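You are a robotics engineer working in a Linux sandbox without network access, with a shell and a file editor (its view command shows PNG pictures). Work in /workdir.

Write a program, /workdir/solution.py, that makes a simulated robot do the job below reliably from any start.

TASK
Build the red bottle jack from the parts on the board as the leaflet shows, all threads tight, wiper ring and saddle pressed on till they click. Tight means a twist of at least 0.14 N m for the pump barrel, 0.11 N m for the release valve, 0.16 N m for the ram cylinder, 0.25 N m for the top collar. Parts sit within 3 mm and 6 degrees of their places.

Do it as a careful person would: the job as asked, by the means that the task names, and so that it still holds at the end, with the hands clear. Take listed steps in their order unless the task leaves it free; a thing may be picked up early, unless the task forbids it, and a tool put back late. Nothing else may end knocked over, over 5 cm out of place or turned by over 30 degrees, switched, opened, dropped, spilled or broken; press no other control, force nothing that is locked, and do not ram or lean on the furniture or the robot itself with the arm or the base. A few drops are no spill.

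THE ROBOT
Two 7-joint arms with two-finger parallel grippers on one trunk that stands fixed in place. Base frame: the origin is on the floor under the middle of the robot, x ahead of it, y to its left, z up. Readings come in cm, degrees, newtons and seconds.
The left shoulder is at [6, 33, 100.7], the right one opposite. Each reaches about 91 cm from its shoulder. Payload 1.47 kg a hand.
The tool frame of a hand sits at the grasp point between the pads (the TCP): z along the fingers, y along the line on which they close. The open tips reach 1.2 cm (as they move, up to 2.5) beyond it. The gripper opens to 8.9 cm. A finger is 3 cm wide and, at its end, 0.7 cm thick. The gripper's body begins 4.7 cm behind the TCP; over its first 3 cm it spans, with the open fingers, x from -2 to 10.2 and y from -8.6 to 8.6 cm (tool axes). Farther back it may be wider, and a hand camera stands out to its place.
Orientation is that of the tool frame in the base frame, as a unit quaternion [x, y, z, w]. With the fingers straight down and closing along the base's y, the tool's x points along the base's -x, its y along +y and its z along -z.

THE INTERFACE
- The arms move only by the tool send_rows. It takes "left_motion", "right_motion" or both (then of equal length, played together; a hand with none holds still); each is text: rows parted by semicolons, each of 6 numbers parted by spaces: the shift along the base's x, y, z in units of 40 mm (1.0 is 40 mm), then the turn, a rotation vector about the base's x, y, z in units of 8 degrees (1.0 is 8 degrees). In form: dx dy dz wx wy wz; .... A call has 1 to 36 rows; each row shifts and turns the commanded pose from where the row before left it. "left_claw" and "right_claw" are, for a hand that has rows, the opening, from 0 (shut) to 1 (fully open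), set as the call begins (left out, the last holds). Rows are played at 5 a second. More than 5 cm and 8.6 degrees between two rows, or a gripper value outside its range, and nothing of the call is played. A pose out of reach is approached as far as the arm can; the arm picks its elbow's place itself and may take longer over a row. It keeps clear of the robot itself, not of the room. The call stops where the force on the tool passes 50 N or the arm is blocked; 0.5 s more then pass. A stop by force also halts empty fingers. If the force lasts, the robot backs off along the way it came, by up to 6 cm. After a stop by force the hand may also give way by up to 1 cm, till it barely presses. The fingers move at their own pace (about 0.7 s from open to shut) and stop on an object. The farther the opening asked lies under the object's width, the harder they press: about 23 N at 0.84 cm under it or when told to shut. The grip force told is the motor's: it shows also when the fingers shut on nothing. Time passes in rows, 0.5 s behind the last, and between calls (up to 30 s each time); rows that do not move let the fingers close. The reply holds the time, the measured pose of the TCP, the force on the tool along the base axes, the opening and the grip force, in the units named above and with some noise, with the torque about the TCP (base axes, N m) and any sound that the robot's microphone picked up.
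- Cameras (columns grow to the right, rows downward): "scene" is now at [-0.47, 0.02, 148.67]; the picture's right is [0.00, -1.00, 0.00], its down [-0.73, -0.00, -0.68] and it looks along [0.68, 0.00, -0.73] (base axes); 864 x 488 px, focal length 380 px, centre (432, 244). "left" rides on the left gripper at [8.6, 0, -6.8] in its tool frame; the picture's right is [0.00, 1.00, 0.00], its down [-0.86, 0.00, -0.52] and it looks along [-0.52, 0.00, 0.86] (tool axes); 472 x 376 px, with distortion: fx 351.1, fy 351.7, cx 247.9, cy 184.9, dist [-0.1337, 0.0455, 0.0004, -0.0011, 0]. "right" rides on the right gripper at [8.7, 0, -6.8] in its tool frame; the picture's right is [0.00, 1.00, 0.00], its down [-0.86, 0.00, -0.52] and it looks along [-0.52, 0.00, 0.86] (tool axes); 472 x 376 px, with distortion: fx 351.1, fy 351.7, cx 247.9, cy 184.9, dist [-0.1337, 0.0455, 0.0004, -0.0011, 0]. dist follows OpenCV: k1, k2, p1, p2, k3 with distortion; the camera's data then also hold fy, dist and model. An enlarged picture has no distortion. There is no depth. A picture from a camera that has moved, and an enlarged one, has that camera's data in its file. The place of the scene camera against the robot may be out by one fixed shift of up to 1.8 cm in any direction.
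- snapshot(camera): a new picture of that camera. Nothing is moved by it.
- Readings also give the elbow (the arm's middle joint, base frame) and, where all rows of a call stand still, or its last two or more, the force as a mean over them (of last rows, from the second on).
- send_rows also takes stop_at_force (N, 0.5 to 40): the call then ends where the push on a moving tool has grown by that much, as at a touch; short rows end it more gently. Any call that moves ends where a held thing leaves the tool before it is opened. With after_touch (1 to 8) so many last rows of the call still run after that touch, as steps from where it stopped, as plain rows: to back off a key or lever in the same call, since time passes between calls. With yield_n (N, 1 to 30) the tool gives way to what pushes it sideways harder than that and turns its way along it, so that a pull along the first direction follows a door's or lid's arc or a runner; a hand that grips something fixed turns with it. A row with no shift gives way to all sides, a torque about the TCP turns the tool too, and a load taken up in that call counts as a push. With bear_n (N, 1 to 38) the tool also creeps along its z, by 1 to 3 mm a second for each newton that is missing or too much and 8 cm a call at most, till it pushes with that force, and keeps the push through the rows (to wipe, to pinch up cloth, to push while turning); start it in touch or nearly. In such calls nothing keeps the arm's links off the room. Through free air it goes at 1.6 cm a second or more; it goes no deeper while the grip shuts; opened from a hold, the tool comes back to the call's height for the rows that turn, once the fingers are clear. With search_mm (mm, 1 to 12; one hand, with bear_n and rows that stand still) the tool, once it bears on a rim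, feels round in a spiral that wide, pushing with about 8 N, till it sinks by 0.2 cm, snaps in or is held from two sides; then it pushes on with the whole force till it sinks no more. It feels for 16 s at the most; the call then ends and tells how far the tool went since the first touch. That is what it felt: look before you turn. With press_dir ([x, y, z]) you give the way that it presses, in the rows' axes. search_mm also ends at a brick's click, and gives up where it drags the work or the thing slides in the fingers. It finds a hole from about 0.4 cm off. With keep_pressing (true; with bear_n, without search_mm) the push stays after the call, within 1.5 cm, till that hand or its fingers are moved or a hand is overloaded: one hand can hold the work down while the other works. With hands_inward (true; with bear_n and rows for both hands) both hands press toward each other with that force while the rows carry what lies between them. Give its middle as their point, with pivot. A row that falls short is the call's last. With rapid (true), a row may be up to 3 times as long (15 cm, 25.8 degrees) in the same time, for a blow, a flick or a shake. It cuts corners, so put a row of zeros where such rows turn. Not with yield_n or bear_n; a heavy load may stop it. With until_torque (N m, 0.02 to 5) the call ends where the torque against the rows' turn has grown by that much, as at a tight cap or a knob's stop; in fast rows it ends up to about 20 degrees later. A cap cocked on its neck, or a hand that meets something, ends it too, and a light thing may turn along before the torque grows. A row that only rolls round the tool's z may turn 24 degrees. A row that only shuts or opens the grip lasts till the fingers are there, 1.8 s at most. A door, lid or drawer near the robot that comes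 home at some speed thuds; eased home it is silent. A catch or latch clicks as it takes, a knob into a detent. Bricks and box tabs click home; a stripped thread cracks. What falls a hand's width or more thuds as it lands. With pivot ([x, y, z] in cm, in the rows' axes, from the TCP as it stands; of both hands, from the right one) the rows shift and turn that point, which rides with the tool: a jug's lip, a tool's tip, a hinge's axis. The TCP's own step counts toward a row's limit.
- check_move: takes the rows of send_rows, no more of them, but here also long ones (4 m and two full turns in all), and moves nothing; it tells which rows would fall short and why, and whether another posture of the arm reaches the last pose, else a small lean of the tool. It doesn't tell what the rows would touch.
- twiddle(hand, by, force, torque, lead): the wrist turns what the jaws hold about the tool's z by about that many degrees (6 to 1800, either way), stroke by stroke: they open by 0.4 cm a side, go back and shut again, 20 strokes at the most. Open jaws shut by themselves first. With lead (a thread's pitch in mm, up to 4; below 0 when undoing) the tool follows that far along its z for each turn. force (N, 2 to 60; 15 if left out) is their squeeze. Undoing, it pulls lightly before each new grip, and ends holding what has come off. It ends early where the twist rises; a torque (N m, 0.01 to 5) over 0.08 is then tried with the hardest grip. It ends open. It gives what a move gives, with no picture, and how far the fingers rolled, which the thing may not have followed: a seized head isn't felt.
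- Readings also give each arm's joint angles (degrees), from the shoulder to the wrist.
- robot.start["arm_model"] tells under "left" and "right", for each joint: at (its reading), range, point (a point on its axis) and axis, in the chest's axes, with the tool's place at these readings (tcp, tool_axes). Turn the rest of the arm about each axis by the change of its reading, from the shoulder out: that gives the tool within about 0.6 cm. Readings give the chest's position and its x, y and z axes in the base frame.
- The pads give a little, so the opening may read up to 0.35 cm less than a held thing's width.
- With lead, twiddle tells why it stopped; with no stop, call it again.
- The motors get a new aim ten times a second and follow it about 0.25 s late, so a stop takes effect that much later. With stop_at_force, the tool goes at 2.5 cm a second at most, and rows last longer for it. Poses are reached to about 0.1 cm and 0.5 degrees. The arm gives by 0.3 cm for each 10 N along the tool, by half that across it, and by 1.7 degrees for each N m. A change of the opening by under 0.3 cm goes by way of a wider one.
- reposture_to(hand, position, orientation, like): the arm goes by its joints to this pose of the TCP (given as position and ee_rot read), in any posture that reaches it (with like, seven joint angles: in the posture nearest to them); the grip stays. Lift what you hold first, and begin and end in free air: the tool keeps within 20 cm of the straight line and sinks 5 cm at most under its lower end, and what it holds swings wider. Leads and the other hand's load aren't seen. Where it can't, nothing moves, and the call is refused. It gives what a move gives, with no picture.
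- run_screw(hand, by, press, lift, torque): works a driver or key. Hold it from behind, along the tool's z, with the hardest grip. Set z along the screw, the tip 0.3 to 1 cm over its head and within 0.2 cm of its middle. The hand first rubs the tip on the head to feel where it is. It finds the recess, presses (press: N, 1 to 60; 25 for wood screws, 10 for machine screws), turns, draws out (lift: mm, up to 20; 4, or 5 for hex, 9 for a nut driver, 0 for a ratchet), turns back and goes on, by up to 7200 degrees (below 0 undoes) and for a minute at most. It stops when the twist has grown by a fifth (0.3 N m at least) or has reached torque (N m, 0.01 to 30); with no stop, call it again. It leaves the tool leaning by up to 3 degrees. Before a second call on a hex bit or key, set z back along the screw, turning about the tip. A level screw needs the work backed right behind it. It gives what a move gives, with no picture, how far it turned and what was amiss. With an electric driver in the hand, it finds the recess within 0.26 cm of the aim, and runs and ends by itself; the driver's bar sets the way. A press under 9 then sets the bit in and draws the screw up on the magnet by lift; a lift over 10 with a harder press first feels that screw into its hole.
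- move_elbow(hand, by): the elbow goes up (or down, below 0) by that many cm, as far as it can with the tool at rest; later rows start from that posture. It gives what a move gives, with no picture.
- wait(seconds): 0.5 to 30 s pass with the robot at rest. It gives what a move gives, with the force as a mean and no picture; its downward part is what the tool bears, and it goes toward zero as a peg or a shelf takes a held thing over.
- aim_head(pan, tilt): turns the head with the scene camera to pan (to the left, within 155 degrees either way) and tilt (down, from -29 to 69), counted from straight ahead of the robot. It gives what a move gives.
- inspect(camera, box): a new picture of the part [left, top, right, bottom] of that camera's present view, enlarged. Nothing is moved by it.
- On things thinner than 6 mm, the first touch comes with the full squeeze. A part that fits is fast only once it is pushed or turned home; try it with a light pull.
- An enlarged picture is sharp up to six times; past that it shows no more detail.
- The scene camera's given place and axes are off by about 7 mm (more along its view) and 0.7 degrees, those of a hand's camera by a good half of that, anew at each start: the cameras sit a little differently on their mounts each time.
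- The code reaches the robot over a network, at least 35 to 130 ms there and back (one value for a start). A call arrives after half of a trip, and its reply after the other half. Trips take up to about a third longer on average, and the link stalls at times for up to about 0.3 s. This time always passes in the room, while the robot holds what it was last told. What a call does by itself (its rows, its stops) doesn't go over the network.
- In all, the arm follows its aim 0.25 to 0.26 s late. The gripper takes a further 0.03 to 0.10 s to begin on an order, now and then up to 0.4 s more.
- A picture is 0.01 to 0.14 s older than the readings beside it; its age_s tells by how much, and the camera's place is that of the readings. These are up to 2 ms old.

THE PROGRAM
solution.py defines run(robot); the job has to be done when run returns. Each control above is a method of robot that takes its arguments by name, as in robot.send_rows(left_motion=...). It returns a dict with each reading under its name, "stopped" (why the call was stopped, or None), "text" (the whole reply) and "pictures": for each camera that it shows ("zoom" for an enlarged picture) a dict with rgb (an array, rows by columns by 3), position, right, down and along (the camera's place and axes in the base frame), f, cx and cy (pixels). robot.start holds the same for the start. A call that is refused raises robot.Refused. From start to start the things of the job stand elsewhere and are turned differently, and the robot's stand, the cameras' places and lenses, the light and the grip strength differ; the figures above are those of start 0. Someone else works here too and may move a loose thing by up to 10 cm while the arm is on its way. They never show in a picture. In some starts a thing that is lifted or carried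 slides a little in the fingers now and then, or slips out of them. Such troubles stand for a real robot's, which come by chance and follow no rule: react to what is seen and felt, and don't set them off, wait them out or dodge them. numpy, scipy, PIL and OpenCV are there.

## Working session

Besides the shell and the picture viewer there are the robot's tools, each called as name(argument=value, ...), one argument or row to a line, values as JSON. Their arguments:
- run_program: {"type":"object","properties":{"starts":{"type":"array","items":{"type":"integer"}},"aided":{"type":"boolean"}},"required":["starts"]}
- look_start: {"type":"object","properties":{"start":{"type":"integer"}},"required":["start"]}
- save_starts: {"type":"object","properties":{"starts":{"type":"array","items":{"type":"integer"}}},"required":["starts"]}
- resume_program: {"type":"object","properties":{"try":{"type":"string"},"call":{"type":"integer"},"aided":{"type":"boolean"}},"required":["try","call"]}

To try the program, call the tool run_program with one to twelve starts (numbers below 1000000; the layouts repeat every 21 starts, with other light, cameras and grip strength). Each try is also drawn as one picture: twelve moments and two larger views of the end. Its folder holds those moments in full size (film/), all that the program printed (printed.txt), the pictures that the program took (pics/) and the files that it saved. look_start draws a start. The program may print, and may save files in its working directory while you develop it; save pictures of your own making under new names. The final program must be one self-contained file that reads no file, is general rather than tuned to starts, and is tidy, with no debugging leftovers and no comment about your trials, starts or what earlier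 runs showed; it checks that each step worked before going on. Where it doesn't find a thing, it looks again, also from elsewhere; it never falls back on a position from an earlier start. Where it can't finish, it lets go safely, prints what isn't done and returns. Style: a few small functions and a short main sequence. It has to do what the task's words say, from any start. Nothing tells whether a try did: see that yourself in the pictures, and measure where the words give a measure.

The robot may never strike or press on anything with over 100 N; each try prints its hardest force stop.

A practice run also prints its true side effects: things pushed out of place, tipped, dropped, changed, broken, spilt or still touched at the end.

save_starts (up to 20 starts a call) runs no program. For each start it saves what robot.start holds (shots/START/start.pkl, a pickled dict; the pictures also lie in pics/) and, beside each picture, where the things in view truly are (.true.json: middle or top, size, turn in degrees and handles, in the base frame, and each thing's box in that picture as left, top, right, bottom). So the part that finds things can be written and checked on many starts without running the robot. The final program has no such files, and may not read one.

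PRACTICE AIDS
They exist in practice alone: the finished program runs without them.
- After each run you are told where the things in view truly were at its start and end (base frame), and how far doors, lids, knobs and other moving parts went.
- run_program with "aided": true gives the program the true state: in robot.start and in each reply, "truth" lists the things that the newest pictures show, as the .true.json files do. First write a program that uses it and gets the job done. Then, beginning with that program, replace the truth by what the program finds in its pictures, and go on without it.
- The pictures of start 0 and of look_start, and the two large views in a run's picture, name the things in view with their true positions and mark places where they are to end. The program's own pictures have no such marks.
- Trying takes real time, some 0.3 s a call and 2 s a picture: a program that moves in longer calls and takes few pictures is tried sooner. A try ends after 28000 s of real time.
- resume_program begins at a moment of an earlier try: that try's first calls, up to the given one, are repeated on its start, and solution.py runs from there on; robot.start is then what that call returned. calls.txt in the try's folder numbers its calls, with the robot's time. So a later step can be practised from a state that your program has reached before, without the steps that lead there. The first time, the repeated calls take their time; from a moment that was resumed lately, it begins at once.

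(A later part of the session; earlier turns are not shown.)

```bash
cd /workdir/dev; wc -l src/*.py; cat build.sh; cat src/a_base.py src/b_parts.py src/c_arm.py
```

```text
  203 src/a_base.py
   88 src/b_parts.py
  227 src/c_arm.py
  142 src/d_view.py
   54 src/e_fit.py
  171 src/f_find.py
   86 src/g_site.py
  243 src/h_plan.py
  169 src/i_look.py
  286 src/j_work.py
    1 src/z_dev.py
 1670 total
#!/bin/bash
# build.sh final | dev | <main file> [python settings]
cd /workdir/dev
if [ "$1" = final ]; then cat src/*.py | grep -v '# DEV$' > ../solution.py
elif [ "$1" = dev ]; then cat src/*.py > ../solution.py
else (cat src/*.py; echo "STATE,FIRST,LAST=None,0,11"; echo "$2"; cat $1) > ../solution.py; fi
python -c "import ast;ast.parse(open('/workdir/solution.py').read())"; wc -l ../solution.py
"""Build the red bottle jack as its leaflet shows.

Lengths are in cm and angles in degrees. Poses are 4x4 matrices in the board frame: its origin is on
the board's top under the middle of the jack's base, x points to the back, y to the left and z up.
A part's own frame has its origin at its foot and z along its axis.
"""
import contextlib
import copy
import itertools
import re
from collections import namedtuple
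from functools import cache, cached_property, partial

import cv2
import numpy as np
from scipy import ndimage, optimize
from scipy.spatial.transform import Rotation


class Trouble(Exception):
    """Something did not go as planned."""


# ---------------------------------------------------------------- geometry

UP = np.array([0.0, 0.0, 1.0])


def shift(x, y=0.0, z=0.0):
    xyz = np.stack(np.broadcast_arrays(x, y, z), -1)
    pose = np.tile(np.eye(4), xyz.shape[:-1] + (1, 1))
    pose[..., :3, 3] = xyz
    return pose


def turn(x=0.0, y=0.0, z=0.0):
    vector = np.stack(np.broadcast_arrays(x, y, z), -1)
    pose = np.tile(np.eye(4), vector.shape[:-1] + (1, 1))
    matrix = Rotation.from_rotvec(vector.reshape(-1, 3), degrees=True).as_matrix()
    pose[..., :3, :3] = matrix.reshape(vector.shape + (3,))
    return pose


def inverse(pose):
    return np.linalg.inv(pose)


def carry(pose, points):
    """Points (n, 3) of a frame, as seen from outside; pose may be a stack of poses."""
    return np.asarray(points, float) @ np.swapaxes(pose[..., :3, :3], -1, -2) + pose[..., None, :3, 3]


def length(vectors):
    return np.sqrt(np.einsum('...i,...i', vectors, vectors))


def unit(vectors):
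    return vectors / (length(vectors)[..., None] + 1e-9)


def wrap(angle):
    return (angle + 180) % 360 - 180


def heading(vector):
    return np.degrees(np.arctan2(vector[..., 1], vector[..., 0]))


def angle_between(a, b):
    return np.degrees(np.arccos(np.clip((unit(a) * unit(b)).sum(-1), -1, 1)))


def rotation_vector(pose):
    return Rotation.from_matrix(pose[..., :3, :3]).as_rotvec(degrees=True)


def lean_to(axis):
    """The shortest rotation vector that takes the vertical to this axis."""
    return unit(np.cross(UP, axis) + [1e-6, 0, 0]) * angle_between(UP, axis)[..., None]


def raised(pose, height):
    return shift(0, 0, height) @ pose


def swung(pose, centre, angle):
    """The pose turned about the vertical through a point."""
    return shift(*centre) @ turn(z=angle) @ shift(*-centre) @ pose


def best(matches):
    """Of (score, thing) pairs, the one with the highest score."""
    return max(matches, key=lambda match: match[0])


def grid(*values):
    return [a.ravel() for a in np.meshgrid(*values, indexing='ij')]


@cache
def rounded_rectangle(x, y, radius, spacing):
    """Evenly spaced points round a widened rectangle, and the way outward at each."""
    angle = np.radians(np.r_[0:361:5] + 2.5)
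    outward = np.c_[np.cos(angle), np.sin(angle), 0 * angle]
    corners = np.sign(outward) * [x, y, 0] + radius * outward
    run = np.r_[0, length(np.diff(corners, axis=0)).cumsum()]
    stops = np.linspace(0, run[-1], max(12, int(run[-1] / spacing)), endpoint=False)
    points = np.transpose([np.interp(stops, run, values) for values in corners.T])
    return points, unit(np.cross(np.roll(points, -1, 0) - np.roll(points, 1, 0), UP))


class Solid:
    """A box over the ranges x, y, z, widened sideways by a radius (so also a cylinder), with a bore along z."""

    def __init__(self, x, y, z, radius=0.0, bore=0.0, colour=None, bevel=0.1):
        low, high = np.array([np.broadcast_to(span, 2) for span in (x, y, z)], float).T
        self.pose, self.half = shift(*(low + high) / 2), (high - low) / 2
        self.radius, self.bore, self.colour, self.bevel = radius, bore, colour, bevel
        self.size = self.half + [radius, radius, 0]

    def at(self, pose):
        moved = copy.copy(self)
        moved.pose = pose @ self.pose
        return moved

    def grown(self, margin):
        return Solid(*np.outer(self.half + margin * UP, (-1, 1)), self.radius + margin).at(self.pose)

    def local(self, points):
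        return (points - self.pose[:3, 3]) @ self.pose[:3, :3]

    def distance(self, points, hollow=True):
        local = self.local(points)
        x, y, z = (np.abs(local) - self.half).T
        side = np.sqrt(x.clip(0) ** 2 + y.clip(0) ** 2) + np.maximum(x, y).clip(max=0) - self.radius
        if self.bore and hollow:
            side = np.maximum(side, self.bore - length(local[..., :2]))
        return np.sqrt(side.clip(0) ** 2 + z.clip(0) ** 2) + np.maximum(side, z).clip(max=0)

    def hides(self, points, eye, margin):
        start = self.local(points)
        ray, size = self.local(eye) - start + 1e-9, self.size + margin - 0.3 * self.bevel
        one, two = (-size - start) / ray, (size - start) / ray
        enter, leave = np.minimum(one, two).max(1).clip(0), np.maximum(one, two).min(1).clip(max=1)
        if not self.half[:2].any():
            speed = length(ray[:, :2])
            nearest = -(start * ray)[:, :2].sum(1) / speed ** 2
            miss = length((start + nearest[:, None] * ray)[:, :2])
            chord = np.sqrt((size[0] ** 2 - miss ** 2).clip(0)) / speed
            enter, leave = np.maximum(enter, nearest - chord), np.minimum(leave, nearest + chord)
        widest = np.maximum(*[length((start + t[:, None] * ray)[:, :2]) for t in (enter, leave)])
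        return (enter < leave) & ((widest > self.bore - margin) | (self.bore == 0))

    def rim(self, spacing):
        return rounded_rectangle(*self.half[:2], self.radius, spacing)

    def balls(self):
        """Rows (x, y, z, radius) of spheres that fill the solid."""
        radius = self.size.min()
        steps = [np.linspace(-room, room, 1 + int(np.ceil(1.6 * room / max(radius, 0.55) - 0.01))) for room in self.size - radius]
        centres = carry(self.pose, np.transpose(grid(*steps)))
        return np.c_[centres, np.full(len(centres), radius)]

    def outline(self, eye, spacing):
        """Points on the edges that are seen from the eye, and the way outward at each."""
        eye, points, outward = self.local(eye), [], []
        walls = [(1, *self.rim(spacing))] + [(-1, *rounded_rectangle(0, 0, self.bore, spacing))] * (self.bore > 0)
        for (facing, rim, side), end in itertools.product(walls, (-UP, UP)):
            side, edge = facing * side, rim + end * self.half
            on_side, on_end = ((eye - edge) * side).sum(1), (eye - edge) @ end
            normal = unit(on_end[:, None] * side - on_side[:, None] * end) * np.sign(on_end)[:, None]
            rounding = np.where((on_side * on_end < 0)[:, None], normal - side - end, -0.8 * side)
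            shown = (on_side > 0) | (on_end > 0)
            points.append((edge + self.bevel * (facing > 0) * rounding)[shown])
            outward.append(normal[shown])
        rim, _ = self.rim(self.size[0] / 15)
        bearing = np.angle(1 - (rim[:, 0] + 1j * rim[:, 1]) / (eye[0] + 1j * eye[1] + 1e-9))
        heights = np.arange(spacing / 2 - self.half[2], self.half[2] - spacing / 4, spacing)[:, None] * UP
        for sign in (-1, 1) * bool(np.ptp(bearing) < 2.5):
            foot = rim[np.argmax(sign * bearing)]
            points.append(foot + heights)
            outward.append(0 * heights + sign * unit(np.cross(UP, foot - eye)))
        return carry(self.pose, np.vstack(points)), np.vstack(outward) @ self.pose[:3, :3].T


def distance(solids, points, far=3.0):
    """The signed distance from each point to the nearest solid, as far as it is under `far`."""
    flat = points.reshape(-1, 3)
    nearest, (x, y, z) = np.full(len(flat), far), flat.T.copy()
    low, high = flat.min(0, initial=np.inf), flat.max(0, initial=-np.inf)
    for solid in solids:
        extent = np.abs(solid.pose[:3, :3]) @ solid.size + far
        start, end = solid.pose[:3, 3] - extent, solid.pose[:3, 3] + extent
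        if np.all(end > low) and np.all(start < high):
            near = np.flatnonzero((x > start[0]) & (x < end[0]) & (y > start[1]) & (y < end[1]) & (z < end[2]))
            nearest[near] = np.minimum(nearest[near], solid.distance(flat[near]))
    return nearest.reshape(points.shape[:-1])


def hidden(solids, points, eye, margin=-0.02):
    return np.any([solid.hides(points, eye, margin) for solid in solids] + [np.zeros(len(points), bool)], axis=0)


# ---------------------------------------------------------------- the parts and the board

BENCH, BENCH_EDGE = -1.4, -18.0


Heights = namedtuple('Heights', 'clear entry free seated')


class Part:
    """A part's shape, and how it is fitted.

    It is held by the piece numbered `hold` and goes on the base at `y`. On the way down its foot passes these
    heights: clear of all below, at the entry of its seat, far enough in to be let go or screwed, and seated.
    Where the hand has too little room, it may be let go higher by one of the `drops`.
    A reversible part looks the same from both ends."""

    def __init__(self, name, pieces, heights, y=0.0, hold=-1, twist=0.0, clicks=False, drops=(0,), reversible=False, holder=None):
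        self.name, self.pieces, self.heights, self.y = name, pieces, Heights(*heights), y
        self.twist, self.clicks, self.drops, self.reversible, self.holder = twist, clicks, drops, reversible, holder
        self.handle = pieces[hold]
        self.width, self.round = 2 * self.handle.size[1], self.handle.radius > 0
        self.height = max(piece.pose[2, 3] + piece.half[2] for piece in pieces)
        self.ends = np.outer((0, self.height), UP)
        self.spacing = np.clip(self.height / 12, 0.25, 0.5)
        self.skin = np.vstack([carry(piece.pose, piece.rim(0.9)[0] + z * UP) for piece in pieces
                               for z in np.linspace(-1, 1, 3 + int(2 * piece.half[2])) * piece.half[2]])

    def middle(self, pose):
        return pose[..., :3, 3] + pose[..., :3, 2] * self.height / 2

    def reversed(self, pose):
        return pose @ shift(0, 0, self.height) @ turn(x=180)

    def solids(self, pose):
        return [piece.at(pose) for piece in self.pieces]


def tube(low, high, radius, bore, colour, bevel=0.12):
    return Solid(0, 0, (low, high), radius, bore, colour, bevel)


def post(x, y, long, wide, high, bore=0.0):
    return Solid((x - long / 2, x + long / 2), (y - wide / 2, y + wide / 2), (0, high), bore=bore)


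PARTS = [
    Part('check valve', [tube(0.26, 0.38, 0.75, 0, 'yellow', 0), tube(1.42, 1.54, 0.75, 0, 'yellow', 0),
                         tube(0, 1.8, 0.74, 0, 'yellow', 0.2)],
         (3.4, 3.4, 2.9, 0.8), y=-5.2, drops=(0, 0.35, 0.6, 0.9), reversible=True),
    Part('pump barrel', [tube(0, 0.6, 0.78, 0.55, 'steel'), tube(0.6, 2.2, 1.2, 0.55, 'steel'), tube(2.2, 4.6, 1.03, 0.58, 'steel')],
         (3.4, 3.4, 3.24, 2.78), y=-5.2, twist=0.14),
    Part('pump plunger', [tube(0, 3.5, 0.52, 0, 'steel'), tube(3.5, 5.4, 0.83, 0, 'black', 0.25)],
         (7.4, 7.4, 5.5, 3.8), y=-5.2),
    Part('release valve', [tube(0, 2.5, 0.45, 0, 'steel'), Solid((-1.5, 1.5), (-0.3, 0.3), (2.5, 4.1), colour='yellow')],
         (2.0, 2.0, 1.28, 0.83), y=5.2, twist=0.11, holder=shift(-8.5, 12.2) @ turn(z=90)),
    Part('ram cylinder', [tube(0, 11.2, 1.5, 1.15, 'steel')],
         (3.3, 3.3, 2.46, 2.0), twist=0.16, reversible=True),
    Part('tank seal', [tube(0, 0.6, 2.8, 2.42, 'black')],
         (13.2, 3.3, 2.6, 2.0), reversible=True, holder=shift(-8, 20.5, 1.2)),
    Part('oil tank', [tube(0, 9.6, 2.7, 2.43, 'red')],
         (13.2, 3.3, 2.6, 2.6), reversible=True),
    Part('ram', [tube(0, 14.2, 1.1, 0, 'steel'), tube(12.9, 14.2, 1.1, 0.58, 'steel')],
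         (13.2, 13.2, 3.0, 2.0), hold=0, holder=shift(1, -12.8)),
    Part('top collar', [tube(0, 1.2, 2.8, 1.5, 'red'), tube(1.2, 2.5, 2.15, 1.15, 'red')],
         (16.25, 15.2, 12.7, 12.18), hold=0, twist=0.25),
    Part('wiper ring', [tube(0, 0.9, 1.6, 1.15, 'blue', 0.2)],
         (16.25, 16.25, 14.68, 14.68), clicks=True, reversible=True, holder=shift(-9.3, 4.5, 1.2)),
    Part('saddle', [tube(0, 1.3, 0.55, 0, 'steel'), tube(1.3, 2.3, 1.5, 0, 'black', 0.22)],
         (16.25, 16.25, 15.0, 15.0), clicks=True),
]
BASE = [Solid((-2.7, 2.7), (-5.8, 5.8), (0, 0.7), 1.2), Solid((-2.1, 2.1), (-5.45, 5.45), (0.7, 2), 1.2),
        Solid(0, 0, (2, 3.3), 2.35, 1.55), Solid(0, -5.2, (2, 3.4), 1.3, 0.83), Solid(0, 5.2, (1.99, 2), 0.55, bevel=0)]
HOLDERS = [post(-9.3, -4, 2.3, 2.3, 1, 0.65), post(-8.5, -17.5, 3, 3, 0.4, 0.85), post(-8.5, -23.2, 2.5, 2.5, 1.8, 0.62),
           post(1, -12.8, 3.7, 3.7, 2, 1.2), post(1, 13, 4.5, 4.5, 1.2, 1.6), post(-8.5, 12.2, 2.5, 2.5, 1.4, 0.6),
           *[post(-9.3, 4.5 + y, 3.8, 0.8, 1.2) for y in (-1.1, 1.1)],
           *[post(-8, 20.5 + y, 6.2, 0.8, 1.2) for y in (-1.8, 1.8)],
           *[post(x, 0, 1, 10.4, 0.6) for x in (-4.5, 4.5)], *[post(0, y, 5, 1, 0.6) for y in (-7.6, 7.6)]]
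BENCH_TOP = Solid((BENCH_EDGE, 80), (-150, 150), (BENCH - 5, BENCH))
BACK_OF_BENCH = Solid((27, 80), (-150, 150), (BENCH, 10))
BOARD = Solid((-13.5, 6.5), (-28, 28), (BENCH + 0.2, 0))
VICE = [Solid((-15.3, -6), (-49.5, -35.5), (BENCH, 0), 1.5), Solid((-15, -4.3), (-47.2, -37.8), (0, 5.6)),
        Solid((-18, -10.5), (-48.6, -36.4), (7, 11.3)), Solid((-23, -14), (-46, -39), (0, 9)),
        Solid((-24.3, -23.1), (-51, -34), (2.6, 3.8))]
ROOM_FOR_LEAFLET = Solid((-12, 8), (30, 85), (BENCH, 24))
LEAFLET = [Solid((-9.6, 9.6), (-21, 21), (BENCH, BENCH + 0.3)),
           Solid((0, 0.4), (-21, 21), (0, 30)).at(shift(-9.6, 0, BENCH) @ turn(y=28))]


# ---------------------------------------------------------------- the arms

FINGERS_DOWN = turn(x=180)
OPEN = 8.9
LENS, LENS_AXIS = np.array([8.66, 0, -6.8]), np.array([-0.5168, 0, 0.8561])
UPPER_ARM, FOREARM, WRIST_OFFSET, HAND_LENGTH = 29.8, 35.1, 7.6, 24.7
FULL_STRETCH = 63.7


def tip_reach(opening):
    """How far the finger tips lie beyond the TCP: their linkage swings them forward as they close."""
    return np.sqrt(5.5 ** 2 - (opening / 2 - 0.9) ** 2) - 3.0


def hand_solids(opening, play=0.0):
    """The fingers with room to open by `play`, their linkage, the body, the camera and the wrist, in the tool frame."""
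    tip, inner, outer = tip_reach(opening), opening / 2, (opening + play) / 2
    finger = [Solid((-1.5, 1.5), (inner, outer + 0.68), (tip - 4.1, tip)),
              Solid((-1.0, 1.0), (inner, outer + 1.4), (tip - 4.5, tip - 0.9)),
              Solid((-1.0, 1.0), (inner, outer + 2.3), (tip - 6, tip - 3.3)),
              Solid((-1.6, 1.6), (inner + 0.5, 5.8 + 0.72 * outer), (-9, tip - 4.8)),
              Solid((1.0, 2.7), (-4.2, 4.2), (-6.3, -4.6))]
    body = [Solid((-2.4, 2.4), (-5.2, 5.2), (-9.8, -5)), Solid((-3.8, 3.8), (-4.8, 4.8), (-15.5, -7.9)),
            Solid((7.2, 11.4), (-2.1, 2.1), (-10.2, -6)), Solid((4, 8), (-1.5, 1.5), (-12.5, -9.5)),
            Solid((-5.7, -2.5), (-1.9, 1.9), (-12.4, -8.1)), Solid(0, 0, (-30, -13), 4.4)]
    return finger + [solid.at(turn(z=180)) for solid in finger] + body


@cache
def hand_balls(opening, play=0.0):
    """Rows (x, y, z, radius) of spheres that cover the hand, with the corners of its pads."""
    outer = (opening + play) / 2 + 0.6
    corners = grid((-1.42, 1.42), (-outer, -opening / 2, opening / 2, outer), tip_reach(opening), 0)
    return np.vstack([np.transpose(corners)] + [solid.balls() for solid in hand_solids(opening, play)])


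def tool_pose(point, lean, roll):
    """The tool at a point, leaning by a level rotation vector, with its camera toward the heading `roll`."""
    return shift(*np.moveaxis(point, -1, 0)) @ turn(*np.moveaxis(lean, -1, 0)) @ turn(z=roll) @ FINGERS_DOWN


def viewing_pose(target, lean, roll, reach):
    """A tool pose whose camera looks at the target from so far away."""
    return tool_pose(target, lean, roll) @ shift(*-(LENS + np.multiply.outer(reach, LENS_AXIS)).T)


class Arm:
    """One arm: its last readings in the board frame, a model of its reach, and checked moves."""

    def __init__(self, robot, name):
        self.robot, self.name = robot, name
        self.side = 1 if name == 'left' else -1
        self.from_robot = np.eye(4)
        self.mount = np.add(robot.start['chest position'], robot.start['arm_model'][name]['point'][0])
        self.reply = robot.start
        self.part = self.held = self.width = self.parked_joints = None
        self.sounds = []

    def reading(self, what):
        return np.array(self.reply[f'{self.name}_{what}'], float)

    @property
    def pose(self):
        pose = shift(*self.reading('position'))
        pose[:3, :3] = Rotation.from_quat(self.reading('ee_rot')).as_matrix()
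        return self.from_robot @ pose

    @property
    def shoulder(self):
        return carry(self.from_robot, [self.mount])[0]

    @property
    def elbow(self):
        return carry(self.from_robot, [self.reading('elbow')])[0]

    @property
    def opening(self):
        return float(self.reading('gripper_width'))

    @property
    def force(self):
        return self.from_robot[:3, :3] @ self.reading('wrist_force')

    @property
    def foot(self):
        """Where the foot of the held part is."""
        return (self.pose @ self.held)[:3, 3]

    def posture(self, poses):
        """Wrist, elbow, stretch, and the last two joints' angles that the arm roughly takes at tool poses."""
        axis = poses[..., :3, 2]
        back = poses[..., :3, 3] - HAND_LENGTH * axis
        elbow = self.shoulder
        for _ in range(2):
            inward = unit(np.cross(axis, np.cross(elbow - back, axis)))
            wrist = back + WRIST_OFFSET * inward
            stretch, line = length(wrist - self.shoulder), unit(wrist - self.shoulder)
            along = np.clip((UPPER_ARM ** 2 - FOREARM ** 2 + stretch ** 2) / (2 * stretch), -UPPER_ARM, UPPER_ARM)
            across = unit(np.cross(UP, line))
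            out = np.cross(line, across)
            elbow = self.shoulder + along[..., None] * line + (np.sqrt(UPPER_ARM ** 2 - along ** 2) - 7)[..., None] * out
        roll = np.degrees(np.arctan2(-(inward * poses[..., :3, 1]).sum(-1), -(inward * poses[..., :3, 0]).sum(-1)))
        return wrist, elbow, stretch, angle_between(wrist - elbow, axis), roll

    def strain(self, poses):
        """Zero for easy poses, rising toward the arm's limits, and infinite beyond them."""
        _, _, stretch, bend, roll = self.posture(poses)
        excess = np.stack([(stretch - 61) / (FULL_STRETCH - 61), (28 - stretch) / 8, (np.abs(roll) - 135) / 28,
                           (55 - bend) / 25, (bend - 135) / 20]).clip(0)
        return np.where(excess.max(0) > 1, np.inf, (excess ** 2).sum(0))

    def coordinates(self, pose):
        """Position, lean and roll of a pose; the roll is counted the way the last joint can turn."""
        lean = lean_to(-pose[:3, 2])
        roll = heading((turn(*-lean) @ pose)[:3, 0])
        middle = heading(pose[:3, 3] - self.shoulder) + self.posture(pose)[4]
        return np.r_[pose[:3, 3], lean, middle + wrap(roll - middle)]

    def path(self, stops, step=3.0, swing=7.5):
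        """Closely spaced poses through the stops."""
        poses = [stops[0][None]]
        for a, b in itertools.pairwise(map(self.coordinates, stops)):
            d = b - a
            count = int(max(length(d[:3]) / step, 1.05 * np.hypot(length(d[3:6]), d[6]) / swing)) + 1
            while True:
                c = np.linspace(a, b, count + 1)
                leg = tool_pose(c[:, :3], c[:, 3:6], c[:, 6])
                if length(rotation_vector(leg[1:] @ inverse(leg[:-1]))).max() <= swing:
                    break
                count += 1
            poses.append(leg[1:])
        return np.concatenate(poses)

    def rows(self, poses):
        """The steps between poses, in the robot's axes and the rows' units."""
        if self.posture(poses[1:])[2].max() > FULL_STRETCH + 0.6:
            raise Trouble(f'the {self.name} arm would have to stretch too far')
        poses = inverse(self.from_robot) @ poses
        return np.c_[np.diff(poses[:, :3, 3], axis=0) / 4, rotation_vector(poses[1:] @ inverse(poses[:-1])) / 8]

    def motion(self, rows):
        return {f'{self.name}_motion': ';'.join(' '.join(f'{v:.4f}' for v in row) for row in rows)}

    def send(self, rows, opening=None, **options):
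        if opening is not None:
            options[f'{self.name}_claw'] = float(np.clip(opening / OPEN, 0, 1))
        self.listen(self.robot.send_rows(**self.motion(rows), **options))
        return self.reply['stopped']

    def listen(self, reply):
        self.reply = reply
        self.sounds += re.findall(r'\w+', ' '.join(re.findall(r'heard:(.*)', reply['text'])))

    def rest(self, rows=1, opening=None, **options):
        return self.send(np.zeros((rows, 6)), opening, **options)

    def within_reach(self, poses):
        """The poses, drawn toward the shoulder where they would stretch the arm too far."""
        for _ in range(3):
            excess = (self.posture(poses)[2] - FULL_STRETCH + 0.1).clip(0)
            poses = shift(*(unit(self.shoulder - poses[..., :3, 3]).T * 1.1 * excess)[:2]) @ poses
        return poses

    def can_follow(self, poses):
        try:
            rows = self.rows(poses[np.linspace(0, len(poses) - 1, min(len(poses), 37)).round().astype(int)])
            return 'every row is in reach' in self.robot.check_move(**self.motion(rows))['text']
        except (Trouble, self.robot.Refused):
            return False

    def raise_elbow(self):
        """The elbow drifts sideways as the arm moves; keep it on top, clear of the bench."""
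        across = unit(np.cross(UP, self.posture(self.pose)[0] - self.shoulder))
        if abs((self.elbow - self.shoulder) @ across) > 8:
            with contextlib.suppress(self.robot.Refused):
                self.listen(self.robot.move_elbow(hand=self.name, by=25))

    def reposture(self, pose):
        pose = inverse(self.from_robot) @ pose
        joints = self.reading('joint angles') if self.parked_joints is None else self.parked_joints
        trace('REPOSTURE', self.reading('joint angles'), joints)  # DEV
        self.listen(self.robot.reposture_to(hand=self.name, position=pose[:3, 3].tolist(), like=joints.tolist(),
                                            orientation=Rotation.from_matrix(pose[:3, :3]).as_quat().tolist()))

    def follow(self, poses, wary=False):
        """Go through the poses; the wary steps are slow, and end at a touch."""
        rows = self.rows(poses)
        for slow, steps in itertools.groupby(zip(np.broadcast_to(wary, len(rows)), rows), key=lambda step: step[0]):
            stretch = [row for _, row in steps]
            for some in np.array_split(stretch, 1 + len(stretch) // 15):
                self.raise_elbow()
                stopped = self.send(some, **{'stop_at_force': 7} if slow else {})
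                if stopped or 'out of reach' in self.reply['text']:
                    raise Trouble(f'the {self.name} arm did not get there ({stopped or "out of reach"})')

    def go(self, *stops, step=3.0):
        poses = self.within_reach(self.path([self.pose, *stops], step))
        self.follow(np.vstack([[self.pose], poses[1:]]))
        if length((poses[-1] - self.pose)[:3, 3]) > 0.4:
            self.follow(self.path([self.pose, poses[-1]]))

    def feel(self, goal, force, step=0.4):
        """Go toward a pose, and tell whether something was touched on the way."""
        rows = self.rows(self.path([self.pose, goal], step))
        return any(self.send(rows[first:first + 36], stop_at_force=force) for first in range(0, len(rows), 36))

    def solids(self):
        links = [Solid(0, 0, (-5, length(end - self.elbow) + 5), 5.5).at(shift(*self.elbow) @ turn(*lean_to(end - self.elbow)))
                 for end in (self.shoulder, self.posture(self.pose)[0])]
        return links + [solid.at(self.pose) for solid in hand_solids(self.opening)]

    def settle(self, goal, point=(0, 0, 2.5), within=0.06):
        """Correct what the joints' friction leaves over at a point of the tool; tell whether something was touched."""
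        for gain in (1, 0.8, 0.6, 0.6, 0.6, 0.6):
            if length(carry(goal, [point]) - carry(self.pose, [point]))[0] < within:
                break
            if self.send(gain * self.rows(self.path([self.pose, goal], 0.3)), stop_at_force=6):
                return True
        return False

    def parking_pose(self, work):
        """Beside the robot and out of the other arm's way, with the hand's camera on the work."""
        bearing = heading(self.shoulder - work) - 25 * self.side
        lean = carry(turn(z=bearing), [[0, 30, 0]])[0]
        return self.within_reach(viewing_pose(work + 4 * UP, lean, bearing, max(60, length(self.shoulder - work) - 19)))
```

```bash
cd /workdir/dev; cat src/j_work.py
```

```text
# ---------------------------------------------------------------- handling the parts

DOWNWARD = [0, 0, -1]
SHORTEST_THREAD = 900


def clear_of(part, pose, tool, width):
    """The tool pose, drawn up between its own pads till they are above the part."""
    away = unit(UP - tool[2, 1] * tool[:3, 1])
    depth = (carry(pose, part.skin) @ away).max() - (carry(tool, hand_balls(width)[:8, :3]) @ away).min()
    return shift(*away * (depth + 1.2)) @ tool


def take(site, move):
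    """Grip a part, after a last look at it from just above."""
    part, arm, pose, tip = move.part, move.arm, move.start, (0, 0, tip_reach(move.width))
    arm.width = move.width
    arm.rest(opening=arm.width + PLAY)
    travel(site, arm, clear_of(part, pose, pose @ move.grip, arm.width))
    arm.rest()
    if not site.is_engaged(part, pose):
        views = site.close_ups(carry(pose, part.skin))
        score, pose = match(part, pose, views, site.solids(part), (0.3, 0.2, 0.15, 0.1, 0.1), LEVEL)
        note('take', part, pose, views, score, (pose - move.start)[:3, 3])  # DEV
        if score < 0.55 or length(part.middle(pose) - part.middle(move.start)) > 0.4:
            raise Trouble(f'the {part.name} is no longer where it was')
    pose = shift(*part.middle(pose) - part.middle(move.start)) @ move.start
    goal = pose @ move.grip
    if arm.settle(clear_of(part, pose, goal, arm.width), tip, 0.1) or arm.feel(goal, 5, 0.3) or arm.settle(goal, tip):
        trace('  touched', (arm.pose - goal)[:3, 3], arm.force)  # DEV
        if length((arm.pose - goal)[:3, 3]) > 0.2:
            site.clutter -= 0.2
            raise Trouble(f'the fingers met something beside the {part.name}')
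    arm.rest(opening=0)
    trace('  shut', arm.opening, arm.force, arm.reading('finger_force'))  # DEV
    if not holds(arm):
        arm.rest(2, opening=max(arm.width, arm.opening) + PLAY)
        raise Trouble(f'the fingers did not close on the {part.name}')
    del site.poses[part]
    arm.part, arm.held, arm.sounds = part, inverse(move.grip), []


def holds(arm):
    return abs(arm.opening - arm.width + 0.1) < 0.35


def check_grip(arm):
    if not holds(arm):
        raise Trouble(f'the {arm.part.name} is not in the fingers as it should be')


def let_go(site, arm):
    part, arm.part = arm.part, None
    site.poses[part] = arm.pose @ arm.held
    arm.rest(2, opening=max(arm.width, arm.opening) + PLAY)
    arm.go(clear_of(part, site.poses[part], arm.pose, arm.width), step=1.5)


def measure_grip(site, arm):
    """See how the part sits between the pads: it may have slid or swung."""
    arm.rest()
    part, tool, others = arm.part, arm.pose, site.solids()
    freedom = np.array([np.r_[tool[:3, 0], 0, 0, 0], np.r_[tool[:3, 2], 0, 0, 0], np.r_[0, 0, 0, tool[:3, 1]]])
    views = site.close_ups(carry(tool @ arm.held, part.skin))
    share, pose = best(fit(part.pieces, guess, views, others, (0.4, 0.3, 0.2, 0.1, 0.1), part.spacing, freedom[:2])
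                       for guess in tool @ shift(*grid((0, -0.7, 0.7), 0, (0, -0.7, 0.7))) @ arm.held)
    swung_share, swung_pose = fit(part.pieces, pose, views, others, (0.5, 0.4, 0.3, 0.2, 0.1, 0.1), part.spacing, freedom)
    share, pose = best([(share, pose), (swung_share - 0.06, swung_pose)])
    change = inverse(tool) @ pose  # DEV
    note('held', part, pose, views, share, swung_share, (change - arm.held)[:3, 3], rotation_vector(inverse(tool) @ swung_pose @ inverse(arm.held))[1])  # DEV
    if share > 0.3 and length(carry(pose - tool @ arm.held, part.skin)).max() > 0.2:
        arm.held = inverse(tool) @ pose


def bring(site, arm, pose):
    """Carry the held part to a pose in free air, and measure the grip there."""
    travel(site, arm, pose @ inverse(arm.held))
    measure_grip(site, arm)


def put_down(site, arm, pose):
    bring(site, arm, raised(pose, 2))
    if not arm.feel(raised(pose @ inverse(arm.held), 0.5), 4, 0.3):
        arm.feel(raised(pose @ inverse(arm.held), -0.3), 2.5, 0.08)
    trace('  put', (arm.pose @ arm.held - pose)[:3, 3], arm.force, true(site, arm.part))  # DEV


def insert(site, arm, goal):
    """Bring the held part over its seat and lower it in, feeling its way past each rim."""
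    part, heights, bottom = arm.part, arm.part.heights, max(goal[2, 3], arm.part.heights.free)

    def tool_at(height):
        return raised(goal, max(height, bottom) - goal[2, 3]) @ inverse(arm.held)

    bring(site, arm, raised(goal, heights.clear + 1.5 - goal[2, 3]))
    check_grip(arm)
    if awkwardness(site, arm, part, arm.width, tool_at(bottom + 0.15)[None], 0)[0] == np.inf:
        raise Trouble(f'the {part.name} has slid too far in the fingers')
    for rim in sorted({heights.clear, heights.entry}, reverse=True):
        touched = (arm.feel(tool_at(rim + 0.3), 4, 0.3) or arm.settle(tool_at(rim + 0.3), arm.held[:3, 3], 0.05)
                   or arm.feel(tool_at(rim - 0.5), 3, 0.1))
        trace('  entered', touched, arm.foot, arm.force)  # DEV
        if touched and arm.foot[2] > rim - 0.2:
            arm.rest(10, bear_n=6, press_dir=DOWNWARD, search_mm=3)
            trace('  searched', arm.foot, arm.force, extra(arm.reply))  # DEV
        check_grip(arm)
        if arm.foot[2] > max(rim - 0.1, bottom + 0.3):
            raise Trouble(f'the {part.name} does not go in')
    if arm.foot[2] > bottom + 0.15 and arm.feel(tool_at(bottom), 6, 0.25) and arm.foot[2] > bottom + 0.3 and not part.clicks:
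        arm.rest(10, bear_n=8, press_dir=DOWNWARD, search_mm=2)
        trace('  pushed', arm.foot, arm.force, extra(arm.reply))  # DEV
    trace('  lowered', arm.foot, arm.force, true(site, part))  # DEV


def arc(pose, centre, angle, step=8):
    return swung(pose, centre, np.linspace(0, angle, 2 + int(abs(angle) / step)))


def turned_since(start, pose):
    """How far a pose is turned clockwise from the start of a stroke."""
    return wrap(heading((start @ inverse(pose))[:3, 0]) - 110) + 110


def twist(arm, centre):
    """The torque with which the work resists a clockwise turn about an upright axis, as a mean of some readings."""
    readings = []
    for _ in range(5):
        arm.rest(2)
        readings.append(arm.reading('torque')[2] + np.cross(arm.pose[:3, 3] - centre, arm.force)[2] / 100)
    return np.mean(readings)


def tighten(arm, centre):
    """Turn on in small steps, and tell whether the twist rises well past what is asked."""
    twists = []
    while len(twists) < 8 and max(twists, default=0) < arm.part.twist + 0.07:
        arm.send(arm.rows(arc(arm.pose, centre, -3 if arm.part.round else -1.5, 2)))
        twists.append(twist(arm, centre))
    trace('   tighten', np.array(twists), arm.force)  # DEV
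    return max(twists) > arm.part.twist + 0.07 or np.mean(sorted(twists)[-3:]) > arm.part.twist + 0.025


def turn_back(arm, centre, start):
    """Open the fingers, swing back to the start of a stroke, and grip again."""
    part, start = arm.part, raised(start, arm.pose[2, 3] - start[2, 3])
    lift = 0.3 if part.round else 2.2
    arm.rest(opening=arm.width + PLAY)
    way = arc(raised(arm.pose, lift), centre, turned_since(start, arm.pose))
    if arm.send(arm.rows(np.vstack([[arm.pose], way]))) or arm.settle(raised(start, lift), within=0.1) or arm.settle(start):
        raise Trouble(f'the hand met something beside the {part.name}')
    arm.rest(opening=0)
    check_grip(arm)


def screw(site, arm):
    """Turn the held part down its thread, stroke by stroke; tell whether it got tight."""
    part, centre = arm.part, site.seat(arm.part, 0)[:3, 3]
    centred = shift(*(centre - arm.foot)[:2]) @ arm.pose
    lowest = raised(swung(centred, centre, np.arange(0, 360, SPIN)), part.heights.seated - arm.foot[2])
    on, back = best_strokes(part, awkwardness(site, arm, part, arm.width, lowest, 0.5).clip(max=20))[1][0]
    for stroke in [on] + [on + back] * (2000 // (on + back)):
        before = arm.pose
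        stopped = arm.send(arm.rows(arc(before, centre, -stroke)), bear_n=6, press_dir=DOWNWARD, until_torque=part.twist)
        site.turned[part] += turned_since(before, arm.pose)
        trace('  stroke', stroke, site.turned[part], bool(stopped), arm.foot, arm.opening, arm.force, true(site, part) if stopped or stroke == on else '')  # DEV
        if stopped and tighten(arm, centre):
            if site.turned[part] > SHORTEST_THREAD:
                return True
            site.shunned.append(arm.pose)
            raise Trouble(f'the {part.name} binds before the end of its thread')
        turn_back(arm, centre, swung(centred, centre, back))
    return False


def has_clicked(arm):
    """Whether a catch was heard to take, and not to spring open again."""
    return [sound for sound in ['pop', *arm.sounds] if sound in ('snap', 'click', 'pop')][-1] != 'pop'


def press(arm):
    """Press the held part on, harder and harder; tell whether it clicked."""
    for force in (8, 12, 16, 20):
        if not has_clicked(arm):
            arm.rest(8, bear_n=force, press_dir=DOWNWARD)
            trace('  press', force, arm.foot, arm.force, extra(arm.reply))  # DEV
    return has_clicked(arm)


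def rise(site, arm):
    """Raise the held part out of its holder or its seat."""
    deep = site.is_over_seat(arm.part, arm.pose @ arm.held) * (arm.part.heights.clear - arm.foot[2])
    if arm.feel(raised(arm.pose, max(2.6, deep + 0.6)), 10, 0.5):
        raise Trouble(f'the {arm.part.name} does not come up')


def carry_out(site, move):
    """Take a part, and fit it or put it down as planned; tell whether any thread or catch that it has took hold."""
    part, arm = move.part, move.arm
    trace(part.name, arm.name, 'pitch', np.degrees(np.arctan2(-move.grip[0, 2], -move.grip[2, 2])), 'w', move.width, move.cost, move.final, 't', DEV['t'], 'call', DEV['calls'])  # DEV
    take(site, move)
    if not site.is_engaged(part, move.start):
        site.turned[part] = 0
        rise(site, arm)
        check_grip(arm)
        (insert if move.final else put_down)(site, arm, move.goal)
    fast = move.final and (screw(site, arm) if part.twist else press(arm) if part.clicks else True)
    let_go(site, arm)
    park(site, arm)
    return fast and (has_clicked(arm) or not part.clicks)


def withdraw(site, move):
    """After a mishap, put down what is still held and take the hand away."""
    part, arm = move.part, move.arm
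    arm.rest(2)
    if arm.part and arm.opening < 0.25:
        print(f'The {part.name} slipped out of the fingers.')
        arm.part, pose = None, arm.pose @ arm.held
        site.poses[part] = site.seat(part, part.heights.entry) if site.is_over_seat(part, pose) else move.start
    if not arm.part:
        arm.feel(arm.within_reach(raised(arm.pose, 4)), 7, 0.5)
    elif not site.is_engaged(part, arm.pose @ arm.held):
        rise(site, arm)
        put_down(site, arm, easiest_rest(site, arm))
    if arm.part:
        let_go(site, arm)
    park(site, arm)


def install(site, part):
    """Fit one part, and go on trying till it is seen to be home. One that does not take hold may be upside down."""
    misses = 0
    for _ in range(12):
        locate(site, part)
        move = plan(site, part)
        try:
            fast = carry_out(site, move)
            misses += move.final and not fast
        except (Trouble, site.robot.Refused) as trouble:
            print(f'Trying again, as {trouble}.')
            trace('TROUBLE', trouble, 'call', DEV['calls'])  # DEV
            site.shunned.append((move.goal if move.arm.part else move.start) @ move.grip)
            withdraw(site, move)
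            fast = move.final and not (part.twist or part.clicks) and site.is_over_seat(part, site.poses[part])
        if fast and is_seated(site, part):
            return
        if move.part is not part:
            locate(site, move.part)
        if part.reversible and misses > part.clicks:
            site.poses[part], misses = part.reversed(site.seat(part, part.heights.seated)), 0
    raise Trouble(f'the {part.name} could not be fitted')


def give_up(site):
    """Lower whatever is still held till it touches, let it go, and take the hands away."""
    for arm in site.arms:
        with contextlib.suppress(Trouble, site.robot.Refused):
            if arm.part:
                arm.feel(raised(arm.pose, BENCH - arm.pose[2, 3]), 3)
                let_go(site, arm)
            if arm.parked_joints is not None:
                park(site, arm)


def run(robot):
    robot = Spy(robot)  # DEV
    site = Site(robot)
    DEV['site'] = site  # DEV
    try:
        face_board(site)
        views = tour(site)
        take_bearings(site, views)
        find_parts(site, views)
        del views
        for part in PARTS:
            save_state(site, PARTS.index(part))  # DEV
            install(site, part)
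            site.fitted.append(part)
            site.shunned.clear()
            print(f'The {part.name} is fitted.')
    except (Trouble, robot.Refused) as trouble:
        print(f'Stopped, as {trouble}. Not fitted:', ', '.join(part.name for part in PARTS if part not in site.fitted))
        give_up(site)
    trace('END', DEV['t'], len(site.fitted), usage())  # DEV
```

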